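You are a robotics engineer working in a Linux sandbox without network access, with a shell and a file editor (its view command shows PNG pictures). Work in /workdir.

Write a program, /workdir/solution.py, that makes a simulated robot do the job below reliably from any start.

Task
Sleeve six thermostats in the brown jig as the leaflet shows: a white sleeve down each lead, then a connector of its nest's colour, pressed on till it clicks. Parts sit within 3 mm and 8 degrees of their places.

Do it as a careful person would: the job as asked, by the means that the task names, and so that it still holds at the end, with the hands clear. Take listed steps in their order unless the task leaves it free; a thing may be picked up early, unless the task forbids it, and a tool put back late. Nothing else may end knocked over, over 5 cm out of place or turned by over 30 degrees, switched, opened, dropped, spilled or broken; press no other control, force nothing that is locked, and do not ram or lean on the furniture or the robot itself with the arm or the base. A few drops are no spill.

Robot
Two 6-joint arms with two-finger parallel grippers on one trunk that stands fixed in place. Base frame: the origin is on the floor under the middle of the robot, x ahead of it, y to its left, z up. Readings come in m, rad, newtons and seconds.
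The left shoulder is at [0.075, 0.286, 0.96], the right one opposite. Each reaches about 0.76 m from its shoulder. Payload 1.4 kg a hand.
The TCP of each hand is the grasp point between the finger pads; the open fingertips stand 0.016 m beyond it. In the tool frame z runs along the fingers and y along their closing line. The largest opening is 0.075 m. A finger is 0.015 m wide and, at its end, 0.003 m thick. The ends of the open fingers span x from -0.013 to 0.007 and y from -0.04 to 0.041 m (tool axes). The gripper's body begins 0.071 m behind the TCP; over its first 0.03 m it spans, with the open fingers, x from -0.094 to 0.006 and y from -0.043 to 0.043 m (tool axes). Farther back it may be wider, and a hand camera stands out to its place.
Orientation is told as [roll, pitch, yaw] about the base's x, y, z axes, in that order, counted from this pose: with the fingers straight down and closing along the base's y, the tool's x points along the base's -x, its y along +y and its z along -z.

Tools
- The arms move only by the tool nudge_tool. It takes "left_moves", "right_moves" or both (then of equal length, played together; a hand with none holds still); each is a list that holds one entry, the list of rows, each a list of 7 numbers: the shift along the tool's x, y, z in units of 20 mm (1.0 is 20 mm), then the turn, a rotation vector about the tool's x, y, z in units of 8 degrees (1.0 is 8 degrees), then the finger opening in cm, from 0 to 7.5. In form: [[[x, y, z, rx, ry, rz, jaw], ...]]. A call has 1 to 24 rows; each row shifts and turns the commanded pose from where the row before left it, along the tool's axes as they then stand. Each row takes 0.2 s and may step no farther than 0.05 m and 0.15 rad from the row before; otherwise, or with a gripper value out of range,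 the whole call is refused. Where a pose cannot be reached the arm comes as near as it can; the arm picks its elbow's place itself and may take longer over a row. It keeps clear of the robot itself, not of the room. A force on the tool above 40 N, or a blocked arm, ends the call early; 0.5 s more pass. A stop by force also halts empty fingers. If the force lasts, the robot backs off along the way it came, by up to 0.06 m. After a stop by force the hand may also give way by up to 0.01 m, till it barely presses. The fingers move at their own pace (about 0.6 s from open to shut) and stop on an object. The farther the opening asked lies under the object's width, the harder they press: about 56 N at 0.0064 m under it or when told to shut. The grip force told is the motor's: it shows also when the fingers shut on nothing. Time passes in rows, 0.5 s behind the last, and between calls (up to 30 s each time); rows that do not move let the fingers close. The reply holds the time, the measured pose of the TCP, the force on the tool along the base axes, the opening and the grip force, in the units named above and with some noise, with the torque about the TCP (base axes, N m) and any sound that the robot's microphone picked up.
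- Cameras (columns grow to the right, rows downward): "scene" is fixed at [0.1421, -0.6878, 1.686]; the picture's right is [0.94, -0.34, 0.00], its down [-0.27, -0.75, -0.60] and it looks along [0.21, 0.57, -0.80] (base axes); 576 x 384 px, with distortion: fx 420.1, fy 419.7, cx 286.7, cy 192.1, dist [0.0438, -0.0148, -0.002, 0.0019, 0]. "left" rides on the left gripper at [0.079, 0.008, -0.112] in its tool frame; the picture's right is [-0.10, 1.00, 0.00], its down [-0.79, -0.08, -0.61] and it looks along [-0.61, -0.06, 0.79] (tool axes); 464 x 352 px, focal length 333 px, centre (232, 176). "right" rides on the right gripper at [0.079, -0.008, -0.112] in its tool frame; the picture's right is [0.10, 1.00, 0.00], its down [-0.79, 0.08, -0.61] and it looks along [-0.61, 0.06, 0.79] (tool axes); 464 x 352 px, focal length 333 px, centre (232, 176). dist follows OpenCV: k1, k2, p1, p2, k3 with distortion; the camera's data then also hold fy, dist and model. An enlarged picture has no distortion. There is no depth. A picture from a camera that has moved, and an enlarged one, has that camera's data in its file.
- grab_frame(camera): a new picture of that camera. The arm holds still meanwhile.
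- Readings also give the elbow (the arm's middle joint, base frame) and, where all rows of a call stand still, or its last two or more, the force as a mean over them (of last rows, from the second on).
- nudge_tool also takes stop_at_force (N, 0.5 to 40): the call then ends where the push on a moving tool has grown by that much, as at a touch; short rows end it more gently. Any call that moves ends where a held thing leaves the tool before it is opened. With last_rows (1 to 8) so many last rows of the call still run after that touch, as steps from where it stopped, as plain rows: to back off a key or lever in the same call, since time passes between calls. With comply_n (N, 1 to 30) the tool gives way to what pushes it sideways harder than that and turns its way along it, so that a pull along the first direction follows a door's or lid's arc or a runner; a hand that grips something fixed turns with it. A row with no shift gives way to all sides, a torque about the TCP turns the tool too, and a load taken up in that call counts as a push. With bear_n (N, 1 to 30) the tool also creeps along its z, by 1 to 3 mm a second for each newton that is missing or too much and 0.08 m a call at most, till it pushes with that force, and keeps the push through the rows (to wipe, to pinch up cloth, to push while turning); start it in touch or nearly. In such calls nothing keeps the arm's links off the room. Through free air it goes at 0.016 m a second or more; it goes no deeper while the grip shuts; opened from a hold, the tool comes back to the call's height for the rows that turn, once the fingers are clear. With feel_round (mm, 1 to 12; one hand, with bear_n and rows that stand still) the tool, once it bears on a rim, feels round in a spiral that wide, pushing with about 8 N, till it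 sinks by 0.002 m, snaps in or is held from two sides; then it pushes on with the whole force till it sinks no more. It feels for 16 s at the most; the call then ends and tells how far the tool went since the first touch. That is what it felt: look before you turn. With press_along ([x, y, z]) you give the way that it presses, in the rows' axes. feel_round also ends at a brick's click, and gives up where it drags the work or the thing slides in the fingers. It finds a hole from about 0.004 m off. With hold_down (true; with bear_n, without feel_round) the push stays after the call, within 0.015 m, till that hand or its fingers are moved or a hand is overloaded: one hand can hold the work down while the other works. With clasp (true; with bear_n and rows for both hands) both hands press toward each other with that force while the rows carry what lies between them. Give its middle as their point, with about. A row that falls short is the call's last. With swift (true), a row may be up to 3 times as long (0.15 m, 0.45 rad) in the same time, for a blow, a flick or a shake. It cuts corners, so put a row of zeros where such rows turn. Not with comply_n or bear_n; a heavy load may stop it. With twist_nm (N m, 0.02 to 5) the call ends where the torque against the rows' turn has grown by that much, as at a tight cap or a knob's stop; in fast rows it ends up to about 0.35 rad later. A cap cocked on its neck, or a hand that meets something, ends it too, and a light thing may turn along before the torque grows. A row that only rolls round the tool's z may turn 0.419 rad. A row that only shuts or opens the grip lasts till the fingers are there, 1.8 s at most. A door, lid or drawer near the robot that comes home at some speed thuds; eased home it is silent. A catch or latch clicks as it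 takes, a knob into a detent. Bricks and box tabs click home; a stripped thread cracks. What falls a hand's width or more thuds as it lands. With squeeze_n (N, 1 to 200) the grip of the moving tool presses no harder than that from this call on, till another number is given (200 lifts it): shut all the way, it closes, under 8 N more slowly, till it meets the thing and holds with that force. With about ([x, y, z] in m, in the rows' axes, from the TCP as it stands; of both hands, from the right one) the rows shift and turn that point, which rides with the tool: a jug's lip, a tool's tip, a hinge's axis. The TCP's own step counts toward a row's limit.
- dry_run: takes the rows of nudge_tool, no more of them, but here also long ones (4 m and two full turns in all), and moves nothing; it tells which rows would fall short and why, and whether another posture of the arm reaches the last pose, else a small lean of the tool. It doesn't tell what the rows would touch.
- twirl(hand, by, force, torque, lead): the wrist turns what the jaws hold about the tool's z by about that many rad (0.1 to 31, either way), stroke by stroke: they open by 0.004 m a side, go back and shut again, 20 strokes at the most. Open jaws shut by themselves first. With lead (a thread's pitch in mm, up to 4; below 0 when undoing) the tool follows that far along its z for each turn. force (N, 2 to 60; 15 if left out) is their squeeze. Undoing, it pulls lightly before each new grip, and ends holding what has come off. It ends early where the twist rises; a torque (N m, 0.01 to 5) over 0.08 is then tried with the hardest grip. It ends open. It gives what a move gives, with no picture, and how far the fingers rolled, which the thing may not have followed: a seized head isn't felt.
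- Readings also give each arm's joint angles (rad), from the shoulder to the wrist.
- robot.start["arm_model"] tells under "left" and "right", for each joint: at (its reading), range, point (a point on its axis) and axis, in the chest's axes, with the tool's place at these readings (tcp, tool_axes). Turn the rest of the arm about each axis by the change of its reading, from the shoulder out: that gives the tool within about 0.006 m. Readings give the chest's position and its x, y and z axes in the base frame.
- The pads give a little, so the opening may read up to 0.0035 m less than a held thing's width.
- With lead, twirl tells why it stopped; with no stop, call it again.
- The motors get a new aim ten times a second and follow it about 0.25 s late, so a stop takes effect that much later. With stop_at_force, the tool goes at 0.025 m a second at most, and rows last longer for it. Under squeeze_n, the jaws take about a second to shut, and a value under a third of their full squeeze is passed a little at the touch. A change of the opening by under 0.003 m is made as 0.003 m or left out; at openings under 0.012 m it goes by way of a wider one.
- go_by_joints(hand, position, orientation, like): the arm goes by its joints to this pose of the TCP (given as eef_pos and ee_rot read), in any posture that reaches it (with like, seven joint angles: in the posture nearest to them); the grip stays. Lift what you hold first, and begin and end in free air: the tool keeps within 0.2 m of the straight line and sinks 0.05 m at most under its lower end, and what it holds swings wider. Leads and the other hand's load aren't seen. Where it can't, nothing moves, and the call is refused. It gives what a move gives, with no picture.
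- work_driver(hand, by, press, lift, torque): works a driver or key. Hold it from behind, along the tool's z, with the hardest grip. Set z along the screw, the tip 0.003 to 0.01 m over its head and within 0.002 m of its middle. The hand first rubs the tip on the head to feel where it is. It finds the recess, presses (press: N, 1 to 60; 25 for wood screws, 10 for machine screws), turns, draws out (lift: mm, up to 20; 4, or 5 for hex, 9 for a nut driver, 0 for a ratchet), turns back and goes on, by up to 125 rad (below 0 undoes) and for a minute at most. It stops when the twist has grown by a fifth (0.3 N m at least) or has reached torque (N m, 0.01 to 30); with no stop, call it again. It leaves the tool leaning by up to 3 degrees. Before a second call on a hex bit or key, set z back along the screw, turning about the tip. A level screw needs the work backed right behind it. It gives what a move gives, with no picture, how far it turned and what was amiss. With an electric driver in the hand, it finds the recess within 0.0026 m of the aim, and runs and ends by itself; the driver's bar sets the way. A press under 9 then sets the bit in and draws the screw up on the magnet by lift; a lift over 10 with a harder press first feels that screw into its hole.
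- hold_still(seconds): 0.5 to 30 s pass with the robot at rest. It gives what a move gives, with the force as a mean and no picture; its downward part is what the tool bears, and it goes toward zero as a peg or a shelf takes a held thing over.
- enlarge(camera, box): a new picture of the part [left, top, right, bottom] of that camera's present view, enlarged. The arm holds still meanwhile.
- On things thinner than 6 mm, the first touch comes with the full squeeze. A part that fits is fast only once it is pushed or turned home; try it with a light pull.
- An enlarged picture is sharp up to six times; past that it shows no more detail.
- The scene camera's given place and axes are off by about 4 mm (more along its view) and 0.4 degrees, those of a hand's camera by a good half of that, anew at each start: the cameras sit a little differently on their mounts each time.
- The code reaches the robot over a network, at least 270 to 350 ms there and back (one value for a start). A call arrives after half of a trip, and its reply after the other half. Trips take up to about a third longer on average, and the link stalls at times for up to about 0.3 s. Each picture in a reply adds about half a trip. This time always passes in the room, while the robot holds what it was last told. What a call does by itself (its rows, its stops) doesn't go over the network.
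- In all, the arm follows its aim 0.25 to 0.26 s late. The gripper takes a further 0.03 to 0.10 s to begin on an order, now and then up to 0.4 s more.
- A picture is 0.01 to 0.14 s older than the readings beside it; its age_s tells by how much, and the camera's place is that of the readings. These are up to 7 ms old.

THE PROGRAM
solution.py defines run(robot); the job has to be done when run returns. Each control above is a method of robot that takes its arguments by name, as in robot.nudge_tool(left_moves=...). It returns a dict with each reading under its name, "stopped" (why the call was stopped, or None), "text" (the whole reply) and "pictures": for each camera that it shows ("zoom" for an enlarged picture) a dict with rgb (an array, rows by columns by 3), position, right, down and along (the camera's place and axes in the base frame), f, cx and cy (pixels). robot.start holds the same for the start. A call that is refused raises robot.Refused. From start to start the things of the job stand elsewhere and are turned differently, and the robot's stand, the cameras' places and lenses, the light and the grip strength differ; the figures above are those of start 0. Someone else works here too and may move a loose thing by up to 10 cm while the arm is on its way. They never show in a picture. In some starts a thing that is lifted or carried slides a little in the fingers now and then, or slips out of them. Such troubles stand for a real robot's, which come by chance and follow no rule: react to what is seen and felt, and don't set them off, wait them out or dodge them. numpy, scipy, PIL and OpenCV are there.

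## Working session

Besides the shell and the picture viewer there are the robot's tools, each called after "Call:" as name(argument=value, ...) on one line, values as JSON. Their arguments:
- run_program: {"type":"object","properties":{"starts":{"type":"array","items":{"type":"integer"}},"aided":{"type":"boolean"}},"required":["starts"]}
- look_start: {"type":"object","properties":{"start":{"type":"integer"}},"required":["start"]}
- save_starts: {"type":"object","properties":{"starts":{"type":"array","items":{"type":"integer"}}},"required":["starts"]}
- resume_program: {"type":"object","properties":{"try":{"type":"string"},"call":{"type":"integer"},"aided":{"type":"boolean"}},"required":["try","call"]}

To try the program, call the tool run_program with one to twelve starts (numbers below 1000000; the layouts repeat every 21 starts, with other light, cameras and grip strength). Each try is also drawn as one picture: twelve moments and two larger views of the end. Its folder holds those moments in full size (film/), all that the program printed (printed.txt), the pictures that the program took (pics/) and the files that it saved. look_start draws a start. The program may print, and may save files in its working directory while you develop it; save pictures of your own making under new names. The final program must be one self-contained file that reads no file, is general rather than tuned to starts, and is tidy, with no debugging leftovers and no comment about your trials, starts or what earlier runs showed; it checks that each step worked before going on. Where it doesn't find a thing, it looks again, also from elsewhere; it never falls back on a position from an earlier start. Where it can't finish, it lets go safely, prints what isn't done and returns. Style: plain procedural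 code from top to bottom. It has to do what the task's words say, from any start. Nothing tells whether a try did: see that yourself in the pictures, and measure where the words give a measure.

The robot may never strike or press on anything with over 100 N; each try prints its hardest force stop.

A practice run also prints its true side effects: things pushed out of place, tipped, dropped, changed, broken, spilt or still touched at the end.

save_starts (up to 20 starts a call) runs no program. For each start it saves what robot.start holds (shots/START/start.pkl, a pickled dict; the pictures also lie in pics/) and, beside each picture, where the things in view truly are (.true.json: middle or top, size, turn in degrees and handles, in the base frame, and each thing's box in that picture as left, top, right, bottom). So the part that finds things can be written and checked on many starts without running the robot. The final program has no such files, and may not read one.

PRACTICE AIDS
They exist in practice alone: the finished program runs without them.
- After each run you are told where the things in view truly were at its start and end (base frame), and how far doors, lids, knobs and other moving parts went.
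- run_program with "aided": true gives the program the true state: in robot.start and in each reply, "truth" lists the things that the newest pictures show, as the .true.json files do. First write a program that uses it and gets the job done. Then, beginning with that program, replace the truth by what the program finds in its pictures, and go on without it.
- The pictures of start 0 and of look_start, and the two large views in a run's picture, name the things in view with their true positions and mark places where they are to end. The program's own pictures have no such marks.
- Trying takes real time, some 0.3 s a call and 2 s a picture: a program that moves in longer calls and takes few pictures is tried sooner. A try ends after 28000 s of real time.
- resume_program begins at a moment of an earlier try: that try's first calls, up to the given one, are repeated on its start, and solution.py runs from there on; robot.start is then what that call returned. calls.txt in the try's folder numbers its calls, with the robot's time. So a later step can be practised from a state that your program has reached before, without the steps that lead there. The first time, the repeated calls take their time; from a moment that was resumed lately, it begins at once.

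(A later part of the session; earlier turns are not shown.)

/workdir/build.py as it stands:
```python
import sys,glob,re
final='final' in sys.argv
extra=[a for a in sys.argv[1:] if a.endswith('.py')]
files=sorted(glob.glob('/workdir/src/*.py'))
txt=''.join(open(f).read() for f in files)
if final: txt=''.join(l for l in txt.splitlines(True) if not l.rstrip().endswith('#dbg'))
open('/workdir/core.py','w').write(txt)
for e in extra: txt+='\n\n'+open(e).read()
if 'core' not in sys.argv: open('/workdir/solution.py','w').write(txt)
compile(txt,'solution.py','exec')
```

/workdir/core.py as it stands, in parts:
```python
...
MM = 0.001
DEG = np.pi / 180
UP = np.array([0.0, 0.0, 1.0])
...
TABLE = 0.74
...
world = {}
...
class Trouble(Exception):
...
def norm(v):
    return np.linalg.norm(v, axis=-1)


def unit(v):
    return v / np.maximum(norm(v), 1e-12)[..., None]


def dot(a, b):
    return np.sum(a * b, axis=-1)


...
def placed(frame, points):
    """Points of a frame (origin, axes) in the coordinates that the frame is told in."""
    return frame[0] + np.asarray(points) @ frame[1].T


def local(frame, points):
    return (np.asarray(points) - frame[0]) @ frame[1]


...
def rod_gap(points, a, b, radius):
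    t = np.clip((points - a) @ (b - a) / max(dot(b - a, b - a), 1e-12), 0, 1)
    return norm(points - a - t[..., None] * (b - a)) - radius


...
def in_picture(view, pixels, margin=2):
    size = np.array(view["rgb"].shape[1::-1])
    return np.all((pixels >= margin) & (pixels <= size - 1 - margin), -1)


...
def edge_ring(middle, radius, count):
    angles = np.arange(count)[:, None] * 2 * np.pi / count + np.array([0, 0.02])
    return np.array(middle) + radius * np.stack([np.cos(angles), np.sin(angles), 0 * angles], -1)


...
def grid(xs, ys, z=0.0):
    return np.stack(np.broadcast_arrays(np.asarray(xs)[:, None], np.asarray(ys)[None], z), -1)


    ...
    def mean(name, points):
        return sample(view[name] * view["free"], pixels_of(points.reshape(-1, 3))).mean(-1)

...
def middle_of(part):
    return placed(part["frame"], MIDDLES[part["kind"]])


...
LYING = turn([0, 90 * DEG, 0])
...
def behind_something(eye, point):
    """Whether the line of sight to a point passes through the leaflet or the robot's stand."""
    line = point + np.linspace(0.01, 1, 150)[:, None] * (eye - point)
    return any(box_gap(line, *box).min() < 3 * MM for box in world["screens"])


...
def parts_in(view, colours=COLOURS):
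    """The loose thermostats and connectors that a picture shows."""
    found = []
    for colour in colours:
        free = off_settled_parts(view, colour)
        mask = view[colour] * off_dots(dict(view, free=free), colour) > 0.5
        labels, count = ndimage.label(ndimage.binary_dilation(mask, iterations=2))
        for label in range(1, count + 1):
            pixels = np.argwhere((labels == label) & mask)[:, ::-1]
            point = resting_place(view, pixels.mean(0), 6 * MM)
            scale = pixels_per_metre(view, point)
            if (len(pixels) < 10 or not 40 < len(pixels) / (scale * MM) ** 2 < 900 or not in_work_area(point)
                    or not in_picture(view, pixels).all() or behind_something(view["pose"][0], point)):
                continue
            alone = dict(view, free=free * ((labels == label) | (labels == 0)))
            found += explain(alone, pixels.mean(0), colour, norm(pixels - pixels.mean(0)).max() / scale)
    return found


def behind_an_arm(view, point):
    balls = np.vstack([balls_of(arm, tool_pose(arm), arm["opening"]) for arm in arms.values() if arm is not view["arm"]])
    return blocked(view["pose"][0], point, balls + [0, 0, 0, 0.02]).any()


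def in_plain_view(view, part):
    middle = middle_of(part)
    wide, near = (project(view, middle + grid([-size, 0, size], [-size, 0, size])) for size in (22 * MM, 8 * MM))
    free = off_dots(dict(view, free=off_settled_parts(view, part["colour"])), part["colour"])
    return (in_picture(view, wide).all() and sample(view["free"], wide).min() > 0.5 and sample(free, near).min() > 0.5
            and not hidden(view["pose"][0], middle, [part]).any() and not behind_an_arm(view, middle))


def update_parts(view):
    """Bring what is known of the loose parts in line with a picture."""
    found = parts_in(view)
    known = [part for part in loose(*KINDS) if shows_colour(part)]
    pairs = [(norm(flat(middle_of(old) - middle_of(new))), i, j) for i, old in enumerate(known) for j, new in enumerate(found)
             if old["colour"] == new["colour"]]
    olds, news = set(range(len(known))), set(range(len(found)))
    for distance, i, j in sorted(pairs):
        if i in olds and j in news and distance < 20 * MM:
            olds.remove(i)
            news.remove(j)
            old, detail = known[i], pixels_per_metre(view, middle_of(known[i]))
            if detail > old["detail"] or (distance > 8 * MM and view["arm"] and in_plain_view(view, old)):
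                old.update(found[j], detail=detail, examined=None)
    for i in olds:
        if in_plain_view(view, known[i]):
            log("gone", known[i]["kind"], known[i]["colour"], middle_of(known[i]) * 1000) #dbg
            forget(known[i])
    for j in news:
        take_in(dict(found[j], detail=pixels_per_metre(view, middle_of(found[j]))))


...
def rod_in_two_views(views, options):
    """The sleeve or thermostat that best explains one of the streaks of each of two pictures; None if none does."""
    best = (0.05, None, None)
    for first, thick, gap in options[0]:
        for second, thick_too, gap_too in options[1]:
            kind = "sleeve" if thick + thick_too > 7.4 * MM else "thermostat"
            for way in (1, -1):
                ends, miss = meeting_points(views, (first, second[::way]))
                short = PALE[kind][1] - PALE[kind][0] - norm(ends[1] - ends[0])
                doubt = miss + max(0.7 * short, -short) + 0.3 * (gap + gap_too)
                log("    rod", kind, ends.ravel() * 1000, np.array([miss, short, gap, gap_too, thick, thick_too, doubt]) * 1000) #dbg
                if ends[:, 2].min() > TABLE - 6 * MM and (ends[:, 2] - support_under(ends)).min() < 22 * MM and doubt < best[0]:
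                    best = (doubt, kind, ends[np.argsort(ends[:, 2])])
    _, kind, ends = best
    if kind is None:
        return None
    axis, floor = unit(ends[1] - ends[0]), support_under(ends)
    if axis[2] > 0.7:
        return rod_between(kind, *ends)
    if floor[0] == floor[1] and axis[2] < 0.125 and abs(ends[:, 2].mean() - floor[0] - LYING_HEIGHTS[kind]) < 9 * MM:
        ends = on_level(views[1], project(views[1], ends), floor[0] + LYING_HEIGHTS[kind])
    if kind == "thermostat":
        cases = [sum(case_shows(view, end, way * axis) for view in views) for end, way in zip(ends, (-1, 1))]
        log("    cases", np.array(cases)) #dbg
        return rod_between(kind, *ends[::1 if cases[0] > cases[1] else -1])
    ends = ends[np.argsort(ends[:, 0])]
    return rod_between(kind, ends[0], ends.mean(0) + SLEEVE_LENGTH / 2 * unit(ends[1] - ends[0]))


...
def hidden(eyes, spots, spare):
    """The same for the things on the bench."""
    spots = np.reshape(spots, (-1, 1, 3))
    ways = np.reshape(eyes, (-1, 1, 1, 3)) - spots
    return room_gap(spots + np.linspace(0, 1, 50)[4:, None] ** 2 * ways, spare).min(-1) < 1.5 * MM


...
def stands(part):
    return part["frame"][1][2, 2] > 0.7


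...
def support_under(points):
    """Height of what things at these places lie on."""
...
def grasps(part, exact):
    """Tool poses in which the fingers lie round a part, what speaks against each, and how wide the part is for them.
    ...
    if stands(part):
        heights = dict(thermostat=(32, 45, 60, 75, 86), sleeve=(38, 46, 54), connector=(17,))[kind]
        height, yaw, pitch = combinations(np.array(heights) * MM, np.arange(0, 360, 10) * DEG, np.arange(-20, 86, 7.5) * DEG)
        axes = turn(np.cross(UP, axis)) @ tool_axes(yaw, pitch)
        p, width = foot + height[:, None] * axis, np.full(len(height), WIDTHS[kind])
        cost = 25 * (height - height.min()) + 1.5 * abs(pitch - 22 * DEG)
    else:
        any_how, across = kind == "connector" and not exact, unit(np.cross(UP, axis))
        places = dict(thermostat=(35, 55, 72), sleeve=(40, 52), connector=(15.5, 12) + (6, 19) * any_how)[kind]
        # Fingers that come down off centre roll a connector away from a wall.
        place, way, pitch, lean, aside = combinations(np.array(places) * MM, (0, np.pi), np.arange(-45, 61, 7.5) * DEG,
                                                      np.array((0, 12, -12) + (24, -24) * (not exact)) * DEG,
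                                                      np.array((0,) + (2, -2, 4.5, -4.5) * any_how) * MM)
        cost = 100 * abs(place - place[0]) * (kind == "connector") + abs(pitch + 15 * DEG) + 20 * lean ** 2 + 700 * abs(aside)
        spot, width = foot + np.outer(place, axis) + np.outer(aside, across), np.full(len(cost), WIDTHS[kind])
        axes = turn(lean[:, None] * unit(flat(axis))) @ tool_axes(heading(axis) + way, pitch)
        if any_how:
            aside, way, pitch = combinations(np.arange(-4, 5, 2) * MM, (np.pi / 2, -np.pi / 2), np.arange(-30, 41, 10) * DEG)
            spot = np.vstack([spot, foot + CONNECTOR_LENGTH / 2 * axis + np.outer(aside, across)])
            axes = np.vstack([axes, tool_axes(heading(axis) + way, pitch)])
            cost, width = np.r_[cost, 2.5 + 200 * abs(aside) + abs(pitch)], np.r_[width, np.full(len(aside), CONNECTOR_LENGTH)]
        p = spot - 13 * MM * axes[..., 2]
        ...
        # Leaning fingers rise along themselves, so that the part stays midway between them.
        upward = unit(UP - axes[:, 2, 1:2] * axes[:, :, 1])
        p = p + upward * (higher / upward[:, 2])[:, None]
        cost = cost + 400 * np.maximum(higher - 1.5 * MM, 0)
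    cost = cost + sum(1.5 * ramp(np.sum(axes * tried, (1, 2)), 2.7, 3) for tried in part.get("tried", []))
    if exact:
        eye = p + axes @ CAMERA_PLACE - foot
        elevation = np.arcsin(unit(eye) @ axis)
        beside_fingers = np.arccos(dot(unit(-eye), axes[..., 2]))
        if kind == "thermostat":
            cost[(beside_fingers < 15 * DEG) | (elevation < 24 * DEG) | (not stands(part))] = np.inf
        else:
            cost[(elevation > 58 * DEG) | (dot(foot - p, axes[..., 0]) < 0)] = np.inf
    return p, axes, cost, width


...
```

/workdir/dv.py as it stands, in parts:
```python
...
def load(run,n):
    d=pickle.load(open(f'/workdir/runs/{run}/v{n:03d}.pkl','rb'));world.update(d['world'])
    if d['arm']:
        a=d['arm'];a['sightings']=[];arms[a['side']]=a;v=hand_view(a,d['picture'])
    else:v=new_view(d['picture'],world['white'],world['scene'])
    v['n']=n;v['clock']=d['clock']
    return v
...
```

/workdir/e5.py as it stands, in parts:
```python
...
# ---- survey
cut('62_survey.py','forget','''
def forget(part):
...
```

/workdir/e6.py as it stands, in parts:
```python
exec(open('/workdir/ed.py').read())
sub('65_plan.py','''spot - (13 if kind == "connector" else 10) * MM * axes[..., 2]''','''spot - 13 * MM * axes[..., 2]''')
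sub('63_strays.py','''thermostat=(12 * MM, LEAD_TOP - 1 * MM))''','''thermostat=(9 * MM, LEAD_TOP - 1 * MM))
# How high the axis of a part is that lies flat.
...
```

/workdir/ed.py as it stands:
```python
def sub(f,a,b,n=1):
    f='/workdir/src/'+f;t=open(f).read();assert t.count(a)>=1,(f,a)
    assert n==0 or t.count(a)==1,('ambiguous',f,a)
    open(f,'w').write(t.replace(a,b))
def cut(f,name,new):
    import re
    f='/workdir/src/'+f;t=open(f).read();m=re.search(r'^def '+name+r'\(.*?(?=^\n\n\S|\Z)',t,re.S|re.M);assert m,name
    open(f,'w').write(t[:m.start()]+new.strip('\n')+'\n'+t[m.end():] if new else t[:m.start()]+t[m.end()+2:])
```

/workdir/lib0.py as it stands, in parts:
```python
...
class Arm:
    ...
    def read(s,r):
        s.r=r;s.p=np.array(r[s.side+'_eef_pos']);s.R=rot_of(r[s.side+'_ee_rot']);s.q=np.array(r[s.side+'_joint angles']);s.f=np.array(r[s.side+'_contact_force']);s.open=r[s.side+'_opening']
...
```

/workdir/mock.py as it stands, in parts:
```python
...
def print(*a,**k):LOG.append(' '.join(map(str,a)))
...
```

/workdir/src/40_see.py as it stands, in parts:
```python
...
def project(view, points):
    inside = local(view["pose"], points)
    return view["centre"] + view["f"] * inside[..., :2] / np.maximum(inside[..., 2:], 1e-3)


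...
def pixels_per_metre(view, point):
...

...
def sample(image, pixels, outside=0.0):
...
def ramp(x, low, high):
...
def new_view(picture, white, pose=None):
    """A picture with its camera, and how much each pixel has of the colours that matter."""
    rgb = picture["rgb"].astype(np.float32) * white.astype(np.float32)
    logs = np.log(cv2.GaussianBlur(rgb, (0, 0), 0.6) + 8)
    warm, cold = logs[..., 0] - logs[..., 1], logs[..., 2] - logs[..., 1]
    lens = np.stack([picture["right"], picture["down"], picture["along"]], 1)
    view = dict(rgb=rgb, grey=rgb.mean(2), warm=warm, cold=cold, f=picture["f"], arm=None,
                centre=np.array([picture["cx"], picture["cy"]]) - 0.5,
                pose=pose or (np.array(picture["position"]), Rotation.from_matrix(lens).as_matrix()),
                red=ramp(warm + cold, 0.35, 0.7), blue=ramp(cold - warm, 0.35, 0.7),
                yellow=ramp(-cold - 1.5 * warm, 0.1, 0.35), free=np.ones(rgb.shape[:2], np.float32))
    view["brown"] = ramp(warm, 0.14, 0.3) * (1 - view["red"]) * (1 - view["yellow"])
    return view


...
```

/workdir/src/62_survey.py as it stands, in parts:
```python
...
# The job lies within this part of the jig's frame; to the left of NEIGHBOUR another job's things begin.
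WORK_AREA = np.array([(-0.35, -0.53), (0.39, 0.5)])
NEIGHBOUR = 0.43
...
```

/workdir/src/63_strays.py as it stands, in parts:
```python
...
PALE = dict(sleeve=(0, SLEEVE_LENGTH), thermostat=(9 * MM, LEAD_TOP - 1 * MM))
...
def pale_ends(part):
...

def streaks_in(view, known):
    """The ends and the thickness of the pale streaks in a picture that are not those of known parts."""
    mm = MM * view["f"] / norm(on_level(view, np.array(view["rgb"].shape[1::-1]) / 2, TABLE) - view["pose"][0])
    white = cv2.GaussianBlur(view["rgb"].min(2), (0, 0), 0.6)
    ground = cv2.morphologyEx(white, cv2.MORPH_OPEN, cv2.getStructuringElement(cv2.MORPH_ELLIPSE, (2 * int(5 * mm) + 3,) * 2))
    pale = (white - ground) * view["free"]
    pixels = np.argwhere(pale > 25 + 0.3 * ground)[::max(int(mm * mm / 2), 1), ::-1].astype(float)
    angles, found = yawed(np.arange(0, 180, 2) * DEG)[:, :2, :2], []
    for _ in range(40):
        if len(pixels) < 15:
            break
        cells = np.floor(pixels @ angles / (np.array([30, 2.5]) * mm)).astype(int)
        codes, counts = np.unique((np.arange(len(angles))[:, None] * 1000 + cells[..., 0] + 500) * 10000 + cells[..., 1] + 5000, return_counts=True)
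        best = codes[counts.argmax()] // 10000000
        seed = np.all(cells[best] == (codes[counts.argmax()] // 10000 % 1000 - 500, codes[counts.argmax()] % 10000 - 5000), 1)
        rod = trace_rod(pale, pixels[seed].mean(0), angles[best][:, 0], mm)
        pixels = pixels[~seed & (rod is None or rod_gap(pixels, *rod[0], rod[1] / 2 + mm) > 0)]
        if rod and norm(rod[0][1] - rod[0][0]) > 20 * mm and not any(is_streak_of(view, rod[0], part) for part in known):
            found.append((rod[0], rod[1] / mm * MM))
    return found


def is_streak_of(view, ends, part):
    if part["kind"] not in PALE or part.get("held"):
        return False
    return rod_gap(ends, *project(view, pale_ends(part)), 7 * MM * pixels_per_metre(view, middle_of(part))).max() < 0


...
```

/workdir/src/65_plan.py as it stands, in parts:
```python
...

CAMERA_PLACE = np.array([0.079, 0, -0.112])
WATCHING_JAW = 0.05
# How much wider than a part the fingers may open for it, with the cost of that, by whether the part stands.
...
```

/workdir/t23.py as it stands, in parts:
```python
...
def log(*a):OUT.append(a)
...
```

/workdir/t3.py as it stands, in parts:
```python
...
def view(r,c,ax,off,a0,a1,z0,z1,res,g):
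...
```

```bash
cd /workdir && cat dv.py gh2.py t23.py tt.sh lg.sh lr.sh; cp -r src src_bak4; ./tt.sh 035
```

```text
exec(open('/workdir/core.py').read())
from PIL import Image,ImageDraw
np.set_printoptions(linewidth=250,suppress=True,precision=2)
def load(run,n):
    d=pickle.load(open(f'/workdir/runs/{run}/v{n:03d}.pkl','rb'));world.update(d['world'])
    if d['arm']:
        a=d['arm'];a['sightings']=[];arms[a['side']]=a;v=hand_view(a,d['picture'])
    else:v=new_view(d['picture'],world['white'],world['scene'])
    v['n']=n;v['clock']=d['clock']
    return v
def draw(v,pts=(),lines=(),scale=2,flip=False,gain=1.0,text=None):
    im=Image.fromarray(np.clip(v['rgb']*gain,0,255).astype(np.uint8));im=im.resize((int(im.width*scale),int(im.height*scale)),Image.BICUBIC);d=ImageDraw.Draw(im)
    for P,c in pts:
        P=np.asarray(P);px=project(v,P) if P.shape[-1]==3 else P
        for u,w in (px.reshape(-1,2)+0.5)*scale-0.5:d.ellipse([u-1.2,w-1.2,u+1.2,w+1.2],fill=c)
    for P,c in lines:
        P=np.asarray(P);px=project(v,P) if P.shape[-1]==3 else P
        d.line([tuple(q) for q in (px+0.5)*scale-0.5],fill=c)
    if flip:im=im.rotate(180)
    ImageDraw.Draw(im).text((3,3),str(text if text is not None else v.get('n','')),fill=(255,255,0))
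    return im
def sheet(ims,cols=2,out='/workdir/pics/a.png'):
    w=max(i.width for i in ims);h=max(i.height for i in ims);W=Image.new('RGB',(w*min(cols,len(ims)),h*-(-len(ims)//cols)))
    for k,i in enumerate(ims):W.paste(i,(k%cols*w,k//cols*h))
    W.save(out)
# pictures in which parts were declared gone
exec(open('/workdir/dv.py').read())
import glob,sys,os,re
ims=[]
for d in sorted(glob.glob('runs/'+sys.argv[1]+'*')):
    run=d[5:];seen=[]
    gone=[(float(l.split()[0]),l.split()[2],np.array(re.findall(r'-?[\d.]+',l[l.index('['):]),float)/1000) for l in open(d+'/log.txt') if ' gone ' in l]
    N=len(glob.glob(d+'/v*.pkl'));W=[]
    for n in range(1,N+1):
        w=pickle.load(open(f'{d}/v{n:03d}.pkl','rb'))['world'];W.append((w.get('clock',0),[middle_of(p) for p in w['parts']]))
    for t,kind,P in gone:
        if P[0]<0.18 or any(norm(P-q)<0.02 for q in seen):continue
        seen.append(P);c=[i for i,(c,ps) in enumerate(W) if abs(c-t)<0.06 and any(norm(m-P)<0.001 for m in ps)]
        if not c:continue
        v=load(run,c[-1]+1);u=project(v,P)
        im=draw(v,scale=1,pts=[(P+0.022*edge_ring((0,0,0),1,14)[:,0],'red')],text=' ').crop((u[0]-48,u[1]-40,u[0]+48,u[1]+40)).resize((150,125)).rotate(180*(v['arm'] is not None))
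        ImageDraw.Draw(im).text((2,2),'%s v%d %s %d,%d'%(run[9:],c[-1]+1,kind[0],*(P[:2]*1000)),fill='yellow');ims.append(im)
sheet(ims[:int(sys.argv[2])],7)
exec(open('/workdir/dv.py').read())
OUT=[]
def log(*a):OUT.append(a)
ims=[]
for run in ('034_start0','034_start7','034_start10','034_start5'):
    items=[]
    for l in open(f'runs/{run}/log.txt'):
        if 'LYING' in l:items.append([eval(l[l.index('{'):])])
        if '  views' in l:items[-1].append(int(l.split()[-1]))
    for it in items:
        if len(it)<3:continue
        t=it[0];P=np.array(t['centre']);views=[];opts=[]
        for n in it[1:]:
            v=load(run,n);v['pose']=pickle.load(open(f'runs/{run}/v{n:03d}.pkl','rb'))['pose'];views.append(v)
            opts.append(streaks_near(v,np.array([P,P+1e-4]),None))
        OUT.clear();r=rod_in_two_views(views,opts)
        if r is None:print(run[4:],it[1:],t['name'],'NONE',[len(o) for o in opts],[o[3] for o in OUT][:2]);continue
        L=0.094 if r['kind']=='thermostat' else 0.066
        best=min([o for o in OUT if o[0]=='    rod'],key=lambda o:o[3][-1])
        print(run[4:],it[1:],t['name'][-6:],r['kind'][-6:],'err',((placed(r['frame'],L/2*UP)-P)*1000).round(1),'tilt',t['tilt'],'%.0f'%(np.arccos(r['frame'][1][2,2])/DEG),best[3].round(1),[o[1] for o in OUT if 'cases' in o[0]])
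        if r['kind']=='thermostat':ims.append(draw(views[0],scale=0.5,lines=[(np.array([a,b]),'red') for a,b,_ in rods_of(r)],flip=True))
sheet(ims,5)
#!/bin/bash
# tt.sh RUN : tally of troubles
for d in /workdir/runs/$1*; do echo "== $(basename $d): $(grep -h TROUBLE $d/log.txt | sed -E 's/^ *[0-9.]+ TROUBLE( in fit)?:? ?//; s/the //g' | cut -c1-46 | sort | uniq -c | sort -rn | head -${N:-7} | sed -E 's/^ +//' | tr '\n' ';')"; done
#!/bin/bash
# lg.sh RUN [pattern]
for d in /workdir/runs/$1*; do echo "== $(basename $d)"; grep -E "${2:-TROUBLE|Error|LOST|STOPPED|TEXT|off goal|CHECKPOINT|solution.py\", line}" $d/log.txt | cut -c1-${W:-130} | awk '{k=$0; sub(/^ *[0-9.]+ /,"",k); gsub(/[-0-9.]+/,"",k); if(k!=p)print; p=k}' | head -${N:-25}; done
#!/bin/bash
# lr.sh RUN t0 t1 [exclude]
awk -v a=$2 -v b=$3 '$1+0>=a && $1+0<=b' /workdir/runs/$1/log.txt | grep -vE "${4:-   lower|either|Trying}" | sed -E 's/ +/ /g; s/out of reach, approached as far as the arm can//' | awk '{k=$0; sub(/^ *[0-9.]+ /,"",k); if(k!=p)print; p=k}' | cut -c1-${W:-130} | head -${N:-40}
== 035_start0: 67 lead does not show;13 a sleeve does not show where it should;8 sleeve could not be fitted;4 dropped;4 a thermostat is no longer where it was;2 left hand met something;1 sleeve is not between fingers;
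== 035_start10: 22 a sleeve does not show where it should;16 no second camera can see lead;4 dropped;3 fingers did not close on sleeve;3 a thermostat is no longer where it was;2 thermostat did not go into its nest;2 sleeve is not between fingers;
== 035_start14: 90 lead does not show;13 sleeve could not be fitted;13 end of sleeve does not show;13 a sleeve does not show where it should;8 sleeve is not between fingers;5 dropped;3 fingers did not close on sleeve;
== 035_start7: 48 lead does not show;23 a sleeve does not show where it should;8 end of sleeve does not show;6 sleeve could not be fitted;4 thermostat in hand could not be made out;4 sleeve is not between fingers;4 dropped;
```

```bash
cd /workdir && cat > /tmp/e1.py <<'EOF'
exec(open('/workdir/ed.py').read())
# 1. lying sleeves
sub('65_plan.py','sleeve=(40, 52), connector','sleeve=(33, 27, 21), connector')
sub('65_plan.py','cost = 100 * abs(place - place[0]) * (kind == "connector") + abs(pitch','cost = 100 * abs(place - place[0]) * (kind != "thermostat") + abs(pitch')
sub('65_plan.py','''        beside_fingers = np.arccos(dot(unit(-eye), axes[..., 2]))
        if kind == "thermostat":
            cost[(beside_fingers < 15 * DEG) | (elevation < 24 * DEG) | (not stands(part))] = np.inf
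        else:
            cost[(elevation > 58 * DEG) | (dot(foot - p, axes[..., 0]) < 0)] = np.inf
''','''        # The camera has to see a thermostat's case, and the lead under a sleeve or a connector.
        lowest = -eye - dict(thermostat=0, sleeve=26 * MM, connector=20 * MM)[kind] * axis
        in_frame = np.arctan2(-dot(lowest, axes[..., 0]), dot(lowest, axes[..., 2])) > (15 if kind == "thermostat" else 11) * DEG
        if kind == "thermostat":
            cost[~in_frame | (elevation < 24 * DEG) | (not stands(part))] = np.inf
        else:
            cost[~in_frame | (elevation > 58 * DEG) | (dot(foot - p, axes[..., 0]) < 0)] = np.inf
''')
EOF
python3 /tmp/e1.py && python3 build.py core && cat > /tmp/g.py <<'EOF'
exec(open('/workdir/core.py').read())
np.set_printoptions(linewidth=250,suppress=True,precision=2)
world.update(supports=[])
for kind,R in (('sleeve',np.eye(3)),('connector',np.eye(3)),('sleeve',LYING),('connector',LYING),('thermostat',np.eye(3))):
    part=dict(kind=kind,frame=(np.array([0.4,0,0.7445]),R))
    p,ax,c,w=grasps(part,True);ok=np.isfinite(c)
    pl=np.round(local(part['frame'],p+13*MM*ax[...,2]*(R[2,2]<0.5))[:,2]*1000)
    pit=np.round(np.arccos(-dot(ax[...,2],R[:,2]))/DEG*np.sign(dot(ax[...,0],-R[:,2])))
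    print(kind,R[2,2].round(),ok.sum(),len(ok),{int(x):(pit[ok&(pl==x)].min(),pit[ok&(pl==x)].max()) for x in np.unique(pl[ok])})
EOF
python3 /tmp/g.py; git -C /workdir status 2>/dev/null | head -1; sed 's#/workdir/core.py#/tmp/oldcore.py#' /tmp/g.py > /tmp/g0.py; cat src_bak4/*.py > /tmp/oldcore.py; python3 /tmp/g0.py
```

```text
sleeve 1.0 540 1620 {38: (np.float64(10.0), np.float64(48.0)), 46: (np.float64(10.0), np.float64(40.0)), 54: (np.float64(10.0), np.float64(33.0))}
connector 1.0 432 540 {17: (np.float64(2.0), np.float64(85.0))}
sleeve 0.0 115 270 {21: (np.float64(45.0), np.float64(150.0)), 27: (np.float64(45.0), np.float64(150.0)), 33: (np.float64(45.0), np.float64(150.0))}
connector 0.0 90 180 {12: (np.float64(45.0), np.float64(150.0)), 16: (np.float64(45.0), np.float64(150.0))}
thermostat 1.0 1404 2700 {32: (np.float64(-20.0), np.float64(40.0)), 45: (np.float64(-20.0), np.float64(48.0)), 60: (np.float64(-20.0), np.float64(33.0)), 75: (np.float64(-20.0), np.float64(18.0)), 86: (np.float64(-20.0), np.float64(18.0))}
sleeve 1.0 1188 1620 {38: (np.float64(10.0), np.float64(85.0)), 46: (np.float64(10.0), np.float64(85.0)), 54: (np.float64(10.0), np.float64(85.0))}
connector 1.0 432 540 {17: (np.float64(2.0), np.float64(85.0))}
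sleeve 0.0 90 180 {40: (np.float64(45.0), np.float64(150.0)), 52: (np.float64(45.0), np.float64(150.0))}
connector 0.0 90 180 {12: (np.float64(45.0), np.float64(150.0)), 16: (np.float64(45.0), np.float64(150.0))}
thermostat 1.0 1404 2700 {32: (np.float64(-20.0), np.float64(40.0)), 45: (np.float64(-20.0), np.float64(48.0)), 60: (np.float64(-20.0), np.float64(33.0)), 75: (np.float64(-20.0), np.float64(18.0)), 86: (np.float64(-20.0), np.float64(18.0))}
```

```bash
cd /workdir && grep -h "TAKE sleeve" runs/030*/log.txt runs/029*/log.txt | awk '{for(i=1;i<=NF;i++)if($i=="pitch")p=$(i+1); print p, $(NF-1)}' | sort -n | uniq -c | head -30; grep -h "TAKE sleeve" mocklog/* | awk '{for(i=1;i<=NF;i++)if($i=="pitch")p=$(i+1); print p, $(NF-1)}' | sort -n | uniq -c | head -30; cat mk.sh
```

```text
      1 10.0 54.]
      3 17.5 38.]
     41 25.0 38.]
      5 32.5 38.]
      4 40.0 38.]
      1 47.5 38.]
      3 47.5 46.]
      3 55.0 38.]
     90 25.0 38.]
     10 32.5 38.]
      9 40.0 38.]
      2 47.5 38.]
      2 47.5 46.]
      1 62.5 54.]
#!/bin/bash
# mk.sh layouts...
cd /workdir; python3 build.py core; echo "$@" | tr ' ' '\n' | xargs -P2 -n1 python3 mock.py 2>&1 | sort -n | cut -c1-${W:-260}grep: runs/029*/log.txt: No such file or directory
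```

```bash
cd /workdir && cat > /tmp/e1.py <<'EOF'
exec(open('/workdir/ed.py').read())
sub('65_plan.py','''        lowest = -eye - dict(thermostat=0, sleeve=26 * MM, connector=20 * MM)[kind] * axis
        in_frame = np.arctan2(-dot(lowest, axes[..., 0]), dot(lowest, axes[..., 2])) > (15 if kind == "thermostat" else 11) * DEG
        if kind == "thermostat":
            cost[~in_frame | (elevation < 24 * DEG) | (not stands(part))] = np.inf
        else:
            cost[~in_frame | (elevation > 58 * DEG) | (dot(foot - p, axes[..., 0]) < 0)] = np.inf
''','''        lowest = -eye - 21 * MM * (kind != "thermostat") * axis
        to_rim = np.arctan2(-dot(lowest, axes[..., 0]), dot(lowest, axes[..., 2])) - PICTURE_RIM
        if kind == "thermostat":
            cost[(to_rim < 5 * DEG) | (elevation < 24 * DEG) | (not stands(part))] = np.inf
        else:
            cost = cost + 1.5 * ramp(-to_rim, -4 * DEG, 0)
            cost[(to_rim < 0.5 * DEG) | (elevation > 58 * DEG) | (dot(foot - p, axes[..., 0]) < 0)] = np.inf
''')
sub('65_plan.py','''CAMERA_PLACE = np.array([0.079, 0, -0.112])
''','''# Where a hand's camera sits in the tool's frame, and how far from the tool's z its picture begins.
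CAMERA_PLACE, PICTURE_RIM = np.array([0.079, 0, -0.112]), 10 * DEG
''')
# 2. streaks
sub('63_strays.py','''def streaks_in(view, known):''','''def like_white_tube(view, ends, width, mm):
    """Whether a streak is as long, thick, colourless and bright against both its sides as a sleeve or a lead is."""
    along = unit(ends[1] - ends[0])
    across, line = np.array([-along[1], along[0]]), np.linspace(*ends, 40)[2:-2]
    middle = np.log(np.max([sample(view["rgb"], line + offset * mm * across) for offset in (-0.5, 0, 0.5)], 0) + 15)
    sides = [np.log(sample(view["rgb"], line + way * (width / 2 + 1.2 * mm + 1) * across).min(1) + 15) for way in (-1, 1)]
    contrast = middle.min(1) - np.max(sides, 0)
    return (norm(ends[1] - ends[0]) > 30 * mm and 1.65 * mm < width < 8.5 * mm and np.median(np.ptp(middle, axis=1)) < 0.2
            and np.median(contrast) > 0.42 and np.percentile(contrast, 25) > 0.27)


def streaks_in(view, known):''')
sub('63_strays.py','''if rod and norm(rod[0][1] - rod[0][0]) > 20 * mm and not any(''','''if rod and like_white_tube(view, *rod, mm) and not any(''')
sub('63_strays.py','''    return rod_gap(ends, *project(view, pale_ends(part)), 7 * MM * pixels_per_metre(view, middle_of(part))).max() < 0
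''','''    line = placed(part["frame"], np.outer((-5 * MM, PALE[part["kind"]][1] + 3 * MM), UP))
    return rod_gap(ends, *project(view, line), 7 * MM * pixels_per_metre(view, middle_of(part))).max() < 0
''')
# 3. yellow ghosts
sub('40_see.py','yellow=ramp(-cold - 1.5 * warm, 0.1, 0.35), free','yellow=ramp(-cold - 1.5 * warm, 0.1, 0.35) * ramp(warm, -0.12, -0.04), free')
sub('62_survey.py','[(-0.35, -0.53), (0.39, 0.5)]','[(-0.325, -0.53), (0.39, 0.5)]')
EOF
python3 /tmp/e1.py && python3 build.py core && python3 /tmp/g.py | sed 's/np.float64//g' && python3 t23.py | cut -c1-170
```

```text
sleeve 1.0 648 1620 {38: ((10.0), (63.0)), 46: ((10.0), (48.0)), 54: ((10.0), (33.0))}
connector 1.0 432 540 {17: ((2.0), (85.0))}
sleeve 0.0 135 270 {21: ((45.0), (150.0)), 27: ((45.0), (150.0)), 33: ((45.0), (150.0))}
connector 0.0 90 180 {12: ((45.0), (150.0)), 16: ((45.0), (150.0))}
thermostat 1.0 1404 2700 {32: ((-20.0), (40.0)), 45: ((-20.0), (48.0)), 60: ((-20.0), (33.0)), 75: ((-20.0), (18.0)), 86: ((-20.0), (18.0))}
start0 [62, 64] mostat mostat err [0.6 6.8 1.3] tilt 90 91 [0.9 0.3 0.5 0.7 2.4 2.2 1.5] [array([0.48, 1.76], dtype=float32)]
start0 [66, 68] sleeve sleeve err [-0.8  3.8  0.5] tilt 90 90 [2.5 0.1 2.1 3.1 5.2 5.2 4.1] []
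start0 [70, 72] mostat mostat err [0.7 6.2 1. ] tilt 92 90 [1.3 0.8 6.5 5.  1.8 2.2 5.3] [array([0.34, 1.63], dtype=float32)]
start0 [74, 76] sleeve sleeve err [ 2.4 12.5  0.5] tilt 90 90 [ 2.8 -5.5  0.   0.1  5.4  5.2  8.3] []
start0 [78, 80] sleeve sleeve err [ 1.3 12.9  0.5] tilt 90 90 [  1.3 -11.7   1.3   0.9   5.6   5.6  13.6] []
start0 [82, 84] mostat mostat err [0.8 6.9 0. ] tilt 90 90 [ 0.8 -0.1  6.8  6.4  2.2  2.2  4.9] [array([0.48, 1.69], dtype=float32)]
start0 [86, 88] sleeve sleeve err [1.3 7.7 3.2] tilt 105 75 [ 0.4 -0.3  7.   7.4  5.6  5.8  5. ] []
start0 [90, 92] sleeve sleeve err [ 1.3 12.9  0.5] tilt 90 90 [  0.8 -13.    1.5   1.    5.6   5.6  14.6] []
start0 [94, 96] sleeve sleeve err [ 2.  13.3  0.5] tilt 90 90 [  1.8 -13.1   2.3   0.1   5.6   5.4  15.7] []
start7 [68, 70] mostat mostat err [-3.5 -6.3  0. ] tilt 90 90 [ 7.5 -4.5  5.6  6.5  2.2  2.2 15.6] [array([0.18, 1.62], dtype=float32)]
start7 [72, 74] sleeve sleeve err [-0.3 -9.4  0.5] tilt 90 90 [ 0.5 -0.2  1.8  3.1  5.6  5.6  2.2] []
start7 [76, 78] sleeve sleeve err [-0.2 -7.8  0.5] tilt 90 90 [ 1.3 -0.6  8.5  7.6  5.4  5.6  6.8] []
start7 [80, 82] mostat mostat err [ 0.6 -8.8  3.8] tilt 90 94 [3.6 1.6 7.5 7.  2.2 2.2 9.1] [array([0.25, 1.7 ], dtype=float32)]
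start7 [84, 86] sleeve sleeve err [-1.6 -8.3  4.5] tilt 110 110 [ 2.8 -1.4  5.4  8.6  5.8  5.8  8.3] []
start7 [88, 90] sleeve sleeve err [-0.2 -6.3  0.5] tilt 90 90 [ 2.5 -0.   7.6  6.   5.8  5.6  6.7] []
start10 [64, 66] sleeve sleeve err [ 0.4 -6.4 -0.3] tilt 72 72 [ 1.3 -0.5  6.4  6.1  5.8  5.8  5.5] []
start10 [68, 70] mostat mostat err [ 0.5 -4.7  0. ] tilt 90 90 [ 0.4 -0.7  5.3  3.5  2.2  2.2  3.7] [array([1.73, 0.45], dtype=float32)]
start10 [72, 74] sleeve sleeve err [ 0.1 -5.3 -0.5] tilt 90 90 [ 0.8 -0.5  5.   3.8  6.2  6.   3.9] []
start10 [76, 78] mostat mostat err [ 0.3 -6.6  0. ] tilt 90 90 [ 4.5 -0.4  6.8  5.8  1.8  2.2  8.7] [array([0.3 , 1.77], dtype=float32)]
start10 [80, 82] sleeve sleeve err [ 0.7 -7.4  0.5] tilt 90 90 [ 1.  -0.7  3.7  4.2  5.2  5.4  4.1] []
start10 [84, 86] sleeve sleeve err [ 1.1 -6.5  0.9] tilt 72 73 [ 0.3 -0.7  7.   5.8  6.2  6.   4.8] []
start10 [88, 90] mostat mostat err [ 0.2 -6.4  1.6] tilt 91 92 [1.6 0.7 6.5 6.8 2.2 2.2 6.1] [array([0.3 , 1.76], dtype=float32)]
start10 [92, 94] sleeve sleeve err [-0.5 -6.1  0.5] tilt 90 90 [ 0.6 -0.8  2.8  2.2  5.4  4.   2.9] []
start5 [66, 68] mostat sleeve err [-9.4 -2.9 -6.5] tilt 90 90 [ 3.3 -0.1 10.3  9.4  5.6  4.6  9.3] []
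start5 [70, 72] sleeve sleeve err [-5.5  1.2  0.7] tilt 101 79 [ 0.9 -0.3  2.5  1.1  5.6  5.6  2.3] []
start5 [74, 76] stiff-lead thermostat NONE [1, 0] []
start5 [78, 80] sleeve sleeve err [-4.5  1.   0.5] tilt 90 90 [ 0.2 -0.5  2.8  3.8  5.4  5.2  2.7] []
start5 [82, 84] mostat mostat err [-6.3  0.8  0.8] tilt 99 99 [ 3.  -1.6  2.6  1.5  2.2  2.2  5.8] [array([0.35, 1.86], dtype=float32)]
start5 [86, 88] sleeve sleeve err [-5.9  2.8  0.5] tilt 90 90 [ 4.2 -0.1  4.1  4.   5.4  4.6  6.8] []
```

```bash
cd /workdir && cat > /tmp/e1.py <<'EOF'
exec(open('/workdir/ed.py').read())
sub('63_strays.py','''    best = (0.05, None, None)
''','''    best = (np.inf, None, None)
''')
sub('63_strays.py','''                if ends[:, 2].min() > TABLE - 6 * MM and (ends[:, 2] - support_under(ends)).min() < 22 * MM and doubt < best[0]:
''','''                rests = ends[:, 2].min() > TABLE - 6 * MM and (ends[:, 2] - support_under(ends)).min() < 22 * MM
                if rests and miss < 12 * MM and -16 * MM < short < 22 * MM and abs(thick - thick_too) < 2 * MM and doubt < best[0]:
''')
sub('62_survey.py','''    return (in_picture(view, wide).all() and sample(view["free"], wide).min() > 0.5 and sample(free, near).min() > 0.5
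            and not hidden(view["pose"][0], middle, [part]).any() and not behind_an_arm(view, middle))
''','''    return (in_picture(view, wide).all() and sample(view["free"], wide).min() > 0.5 and sample(free, near).min() > 0.5
            and not hidden(view["pose"][0], middle, [part]).any() and not behind_an_arm(view, middle)
            and pixels_per_metre(view, middle) > 650 and unit(view["pose"][0] - middle)[2] > 0.5)


def looks_bare(view, part):
    """Whether there is neither the colour of a part where it should be, nor anything that glints."""
    spots = project(view, middle_of(part) + grid(*[np.linspace(-10, 10, 15) * MM] * 2))
    around = project(view, middle_of(part) + edge_ring((0, 0, 0), 25 * MM, 30)[:, 0])
    glint = sample(view["grey"], spots) > 1.5 * np.median(sample(view["grey"], around)) + 10
    return np.mean(glint | (sample(view[part["colour"]], spots) > 0.5)) < 0.06
''')
sub('62_survey.py','''        if in_plain_view(view, known[i]):
''','''        if in_plain_view(view, known[i]) and looks_bare(view, known[i]):
''')
sub('62_survey.py','''                    or not in_picture(view, pixels).all() or behind_something(view["pose"][0], point)):
''','''                    or not in_picture(view, pixels).all() or behind_something(view["pose"][0], point)
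                    or unit(view["pose"][0] - point)[2] < 0.4):
''')
EOF
python3 /tmp/e1.py && python3 build.py core && python3 t23.py | grep -c NONE; python3 t23.py | grep start5 | cut -c1-150;  sed 's#/workdir/core.py#/tmp/oldcore.py#' dv.py > /tmp/dv0.py; sed 's#/workdir/dv.py#/tmp/dv0.py#' t23.py > /tmp/t23.py; python3 /tmp/t23.py | grep start5 | cut -c1-150; ./lr.sh 035_start10 0 99999 "XXXX" | head -0; grep -nE "TROUBLE|DROPPED|SEARCH|STRAY|TAKE|ASIDE|VERIFIED|AMISS" runs/035_start10/log.txt | cut -d: -f2- | sed -E 's/ +/ /g' | cut -c1-110 | head -90
```

```text
1
start5 [66, 68] mostat sleeve err [-9.4 -2.9 -6.5] tilt 90 90 [ 3.3 -0.1 10.3  9.4  5.6  4.6  9.3] []
start5 [70, 72] sleeve sleeve err [-5.5  1.2  0.7] tilt 101 79 [ 0.9 -0.3  2.5  1.1  5.6  5.6  2.3] []
start5 [74, 76] stiff-lead thermostat NONE [1, 0] []
start5 [78, 80] sleeve sleeve err [-4.5  1.   0.5] tilt 90 90 [ 0.2 -0.5  2.8  3.8  5.4  5.2  2.7] []
start5 [82, 84] mostat mostat err [-6.3  0.8  0.8] tilt 99 99 [ 3.  -1.6  2.6  1.5  2.2  2.2  5.8] [array([0.35, 1.86], dtype=float32)]
start5 [86, 88] sleeve sleeve err [-5.9  2.8  0.5] tilt 90 90 [ 4.2 -0.1  4.1  4.   5.4  4.6  6.8] []
start5 [66, 68] mostat mostat err [-5.3  2.1  0. ] tilt 90 90 [1.4 0.3 4.4 4.6 2.2 2.2 4.4] [array([0.37, 1.64], dtype=float32)]
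start5 [70, 72] sleeve sleeve err [-5.5  1.2  0.7] tilt 101 79 [ 0.9 -0.3  2.5  1.1  5.6  5.6  2.3] []
start5 [74, 76] mostat mostat err [-3.5  1.   0. ] tilt 90 90 [ 0.5 -0.2  0.3  0.6  1.8  1.2  1. ] [array([0.49, 1.59], dtype=float32)]
start5 [78, 80] sleeve sleeve err [-4.5  1.   0.5] tilt 90 90 [ 0.2 -0.5  2.8  3.8  5.4  5.2  2.7] []
start5 [82, 84] mostat mostat err [-6.3  0.8  0.8] tilt 99 99 [ 3.  -1.6  2.6  1.5  2.2  2.2  5.8] [array([0.35, 1.86], dtype=float32)]
start5 [86, 88] sleeve mostat err [-1.1  7.9  7. ] tilt 90 90 [2.5 0.6 2.1 0.5 2.  2.  3.7] [array([0.58, 1.67], dtype=float32)]
 104.8 TAKE connector yellow right cost 5.4 pitch 22.5 grip [-13.46 -4.5 10.53] 14.0
 132.4 ASIDE connector [330.85 -79.99 747.5 ]
 163.3 TAKE connector yellow right cost 0.66 pitch 15.0 grip [13.27 -0. 12.14] 20.0
 191.2 ASIDE connector [331.15 10.01 747.5 ]
 238.9 TAKE connector red right cost 1.36 pitch 30.0 grip [13.36 0. 22. ] 20.0
 268.9 ASIDE connector [266. -16.1 747.5]
 299.9 TAKE connector blue right cost 0.42 pitch -0.0 grip [12. -0. 15.5] 20.0
 324.9 ASIDE connector [266.3 73.9 747.5]
 368.1 TAKE thermostat yellow left cost 0.96 pitch 17.5 grip [ 0. 0. 32.] 22.4
 456.8 TROUBLE in fit: the thermostat did not go into its nest
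 506.5 VERIFIED thermostat 1 [np.True_]
 517.9 TAKE thermostat yellow left cost 0.08 pitch 25.0 grip [ 0. 0. 32.] 22.4
 544.8 DROPPED ON PURPOSE thermostat [374.54 84.64 876.3 ]
 544.8 TROUBLE: dropped
 549.4 SEARCH thermostat
 567.6 STRAY [392.1 82.92 745. 359.36 73.3 745. ] None
 578.8 STRAY [664.83 144.44 745. 635.74 160.38 745. ] ('sleeve', array([632., 112., 742., 660., 172., 742.]))
 591.6 STRAY [503.6 397.89 745. 499.24 429.53 745. ] ('sleeve', array([516., 386., 715., 498., 430., 762.]))
 601.8 STRAY [614.04 87.72 745. 584.44 97.44 745. ] ('sleeve', array([574., 104., 755., 633., 87., 730.]))
 606.2 TAKE thermostat yellow left cost 0.27 pitch 32.5 grip [ 0. 0. 32.] 22.4
 672.2 VERIFIED thermostat 3 [np.True_]
 682.1 TAKE thermostat yellow left cost 0.69 pitch 40.0 grip [ 0. 0. 32.] 22.4
 699.1 ASIDE thermostat [591.9 242.81 740. ]
 732.7 TAKE thermostat yellow left cost 0.08 pitch 25.0 grip [ 0. 0. 32.] 22.4
 805.5 TROUBLE in fit: the thermostat did not go into its nest
 850.7 VERIFIED thermostat 0 [np.True_]
 856.2 TAKE thermostat yellow left cost 0.61 pitch 25.0 grip [ 0. 0. 45.] 22.4
 881.5 DROPPED ON PURPOSE thermostat [494.2 225.64 877.12]
 881.5 TROUBLE: dropped
 886.0 SEARCH thermostat
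 915.8 STRAY [485.62 278.68 745. 408.39 287.12 745. ] ('thermostat', array([406., 288., 759., 489., 280., 746.
 933.0 TAKE thermostat yellow left cost 0.27 pitch 32.5 grip [ 0. 0. 32.] 22.4
1009.3 VERIFIED thermostat 5 [np.True_]
1029.1 TAKE thermostat yellow right cost 0.08 pitch 25.0 grip [ 0. 0. 32.] 22.4
1103.7 VERIFIED thermostat 4 [np.True_]
1103.7 SEARCH thermostat
1152.2 STRAY [ 688.44 -176.74 745. 702.73 -71.47 745. ] None
1164.3 STRAY [510.34 172.31 759. 478.48 148.67 759. ] ('sleeve', array([490., 137., 734., 484., 182., 782.]))
1175.8 STRAY [507.48 -88.71 759. 473.72 -87.11 759. ] ('sleeve', array([ 487., -49., 728., 496., -103., 763.])
1192.3 STRAY [481.25 100.35 759. 480.1 133.18 759. ] ('sleeve', array([483., 148., 763., 486., 82., 754.]))
1202.1 STRAY [488.6 3.34 759. 495.72 33.47 759. ] ('sleeve', array([481., 41., 770., 490., -13., 734.]))
1219.6 STRAY [486.05 183.43 759. 470.54 107.86 759. ] ('sleeve', array([483., 195., 748., 484., 132., 770.]))
1229.9 STRAY [486.59 131.78 759. 467.05 30.01 759. ] None
1246.5 STRAY [478.67 36.07 759. 491.36 -42.93 759. ] ('sleeve', array([489., 4., 756., 489., -62., 756.]))
1264.9 STRAY [594.56 -64.07 745. 617.08 -25.75 745. ] None
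1352.1 STRAY [ 529.47 -214.63 765. 674.97 -214.91 745. ] None
1358.0 TROUBLE: a thermostat is no longer where it was
1358.0 SEARCH thermostat
1391.6 STRAY [ 499.37 -211.96 765. 461.83 -285.34 745. ] None
1397.0 STRAY [ 688.46 -176.74 745. 702.65 -71.45 745. ] None
1404.2 STRAY [508.65 113.53 759. 476. 106.58 759. ] None
1415.1 STRAY [506.96 -88.79 759. 473.72 -87.26 759. ] None
1432.0 STRAY [494.94 3.48 759. 486.13 33.49 759. ] ('sleeve', array([486., -13., 772., 490., 48., 747.]))
1443.4 STRAY [477.56 147.88 759. 477.48 178.16 759. ] ('thermostat', array([496., 233., 763., 495., 149., 763.
1453.9 TROUBLE: a thermostat does not show where it should
1464.2 TROUBLE: a thermostat does not show where it should
1464.2 SEARCH thermostat
1485.7 STRAY [ 688.39 -177. 745. 702.75 -71.2 745. ] None
1495.6 STRAY [507.21 -88.65 759. 473.46 -87.24 759. ] ('sleeve', array([484., -76., 755., 484., -76., 821.]))
1505.2 TROUBLE: a thermostat is no longer where it was
1505.2 SEARCH thermostat
1538.4 STRAY [ 688.44 -177.01 745. 702.8 -69.66 745. ] None
1549.9 STRAY [507.48 -88.78 759. 473.72 -87.32 759. ] ('sleeve', array([ 483., -110., 756., 484., -44., 756.])
1560.3 STRAY [509.31 11.15 759. 476.17 12.43 759. ] None
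1572.9 STRAY [477.55 147.88 759. 477.49 178.16 759. ] ('sleeve', array([482., 189., 751., 492., 127., 731.]))
1594.4 STRAY [349.32 30.29 745. 333.03 3.98 745. ] None
1604.6 TROUBLE: a thermostat is no longer where it was
1604.6 SEARCH thermostat
1625.5 STRAY [ 688.4 -176.73 745. 702.8 -71.48 745. ] None
1630.3 STRAY [507.48 -88.8 759. 473.72 -87.27 759. ] None
1650.2 STRAY [488.51 3.12 759. 495.72 33.71 759. ] None
1655.1 STRAY [496.88 56.57 759. 468.35 67.22 759. ] None
1729.8 STRAY [478.92 -86.93 759. 488.11 -11.57 759. ] ('sleeve', array([487., -30., 713., 487., -30., 779.]))
1776.8 STRAY [495.2 178.38 759. 495.11 142.99 759. ] ('sleeve', array([485., 196., 774., 490., 134., 752.]))
1795.6 STRAY [512.39 188.19 745. 479.66 183.72 745. ] None
1811.5 SEARCH thermostat
1835.4 STRAY [ 688.5 -176.76 745. 702.72 -69.9 745. ] None
1839.8 STRAY [507.48 -88.84 759. 473.72 -87.26 759. ] None
1849.8 STRAY [509.31 11.18 759. 476.17 12.44 759. ] ('sleeve', array([488., -4., 732., 497., 50., 768.]))
1860.7 STRAY [730.19 68.04 745. 710.89 44.12 745. ] None
1931.1 STRAY [482.38 -11.16 759. 485.36 -91.07 759. ] None
1972.7 STRAY [735.56 175.24 745. 716.9 203.18 745. ] ('sleeve', array([727., 196., 719., 727., 196., 785.]))
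2003.7 TROUBLE: a sleeve does not show where it should
2013.8 TROUBLE: a sleeve does not show where it should
2036.6 TAKE sleeve None left cost 0.28 pitch 25.0 grip [ 0. 0. 46.] 25.0
2056.5 TROUBLE: the fingers did not close on the sleeve
2067.1 TROUBLE: a sleeve does not show where it should
2152.5 TROUBLE: a sleeve does not show where it should
2218.3 TAKE sleeve None left cost 7.79 pitch -30.0 grip [ 5.74 24.91 63.98] 16.0
2227.9 TROUBLE: the sleeve is not between the fingers
```

```bash
cd /workdir && python3 - <<'EOF'
import pickle,numpy as np
from PIL import Image,ImageDraw
np.set_printoptions(linewidth=250,suppress=True,precision=2)
R=pickle.load(open('t24.pkl','rb'))
for r in R:
    if r[0]=='034_start5' and r[1] in (66,68,74,76):print(r[1],r[3])
F=np.array([r[3] for r in R])
ok=(F[:,0]>1.65)&(F[:,0]<8.5)&(F[:,4]<0.2)&(F[:,3]>0.42)&(F[:,2]>0.27)
ok2=(F[:,0]>1.1)&(F[:,0]<8.5)&(F[:,4]<0.2)&(F[:,1]>58)&(F[:,2]>0.17)
print(len(F),ok.sum(),(ok2&~ok).sum())
ims=[]
for i in np.flatnonzero(ok2&~ok):
    im=R[i][4].resize((110,110));ImageDraw.Draw(im).text((1,1),'%.1f %d %.2f'%(F[i,0],F[i,1],F[i,3]),fill='yellow');ims.append(im)
W=Image.new('RGB',(110*9,110*-(-len(ims)//9)))
for k,i in enumerate(ims):W.paste(i,(k%9*110,k//9*110))
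W.save('pics/a.png')
EOF
```

```text
66 [ 5.6  72.51  1.    1.03  0.02  0.98]
66 [ 8.2  31.    0.52  0.58  0.1   0.37]
66 [ 4.8  33.5   0.96  0.97  0.01  0.95]
66 [ 2.2  93.    0.33  0.96  0.    0.95]
68 [ 4.6  64.5   0.86  0.98  0.03  0.93]
68 [ 2.6  31.5   0.78  0.87  0.61  0.27]
68 [ 2.2  83.    0.08  0.72  0.02  0.83]
68 [ 5.2  36.    0.11  0.12  0.03  0.41]
68 [ 4.8  64.    0.87  0.98  0.03  0.93]
74 [ 1.8  91.    0.85  0.87  0.03  0.8 ]
76 [ 1.2  89.5   0.72  0.77  0.02  0.79]
76 [ 3.8  32.54  0.2   0.27  0.09  0.11]
1579 734 6
```

View /workdir/pics/a.png

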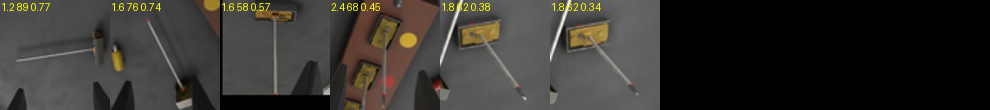

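```bash
cd /workdir && cat > /tmp/e1.py <<'EOF'
exec(open('/workdir/ed.py').read())
sub('63_strays.py','''    return (norm(ends[1] - ends[0]) > 30 * mm and 1.65 * mm < width < 8.5 * mm and np.median(np.ptp(middle, axis=1)) < 0.2
            and np.median(contrast) > 0.42 and np.percentile(contrast, 25) > 0.27)
''','''    length = norm(ends[1] - ends[0])
    long = length > 55 * mm and np.median(contrast) > 0.33
    plain = length > 30 * mm and width > 1.65 * mm and np.median(contrast) > 0.42 and np.percentile(contrast, 25) > 0.27
    return (long or plain) and width < 8.5 * mm and np.median(np.ptp(middle, axis=1)) < 0.2
''')
EOF
python3 /tmp/e1.py && python3 build.py core && python3 t23.py | grep -E "NONE|mostat sleeve|sleeve mostat"; W=150 N=70 ./lr.sh 035_start10 400 460
```

```text
start5 [86, 88] sleeve mostat err [-1.1  7.9  7. ] tilt 90 90 [2.5 0.6 2.1 0.5 2.  2.  3.7] [array([0.58, 1.67], dtype=float32)]
 408.9 thermostat [59, 60] [ 0.5 -0.73 0.93] [ 0.77 -0.07 -4.28] 0.88
 416.8 thermostat [61, 62] [-0.02 -0.09 -0.31] [ 0.17 -0. -1.49] 0.89
 456.8 thermostat [63, 64] [0.81 0.33 2. ] [ 1.03 0.02 -3.57] 0.89
 456.8 seated? [ 4.4 -0.88 5.53] [ 1.34 -0.67 -3.32]
 456.8 TROUBLE in fit: the thermostat did not go into its nest
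```

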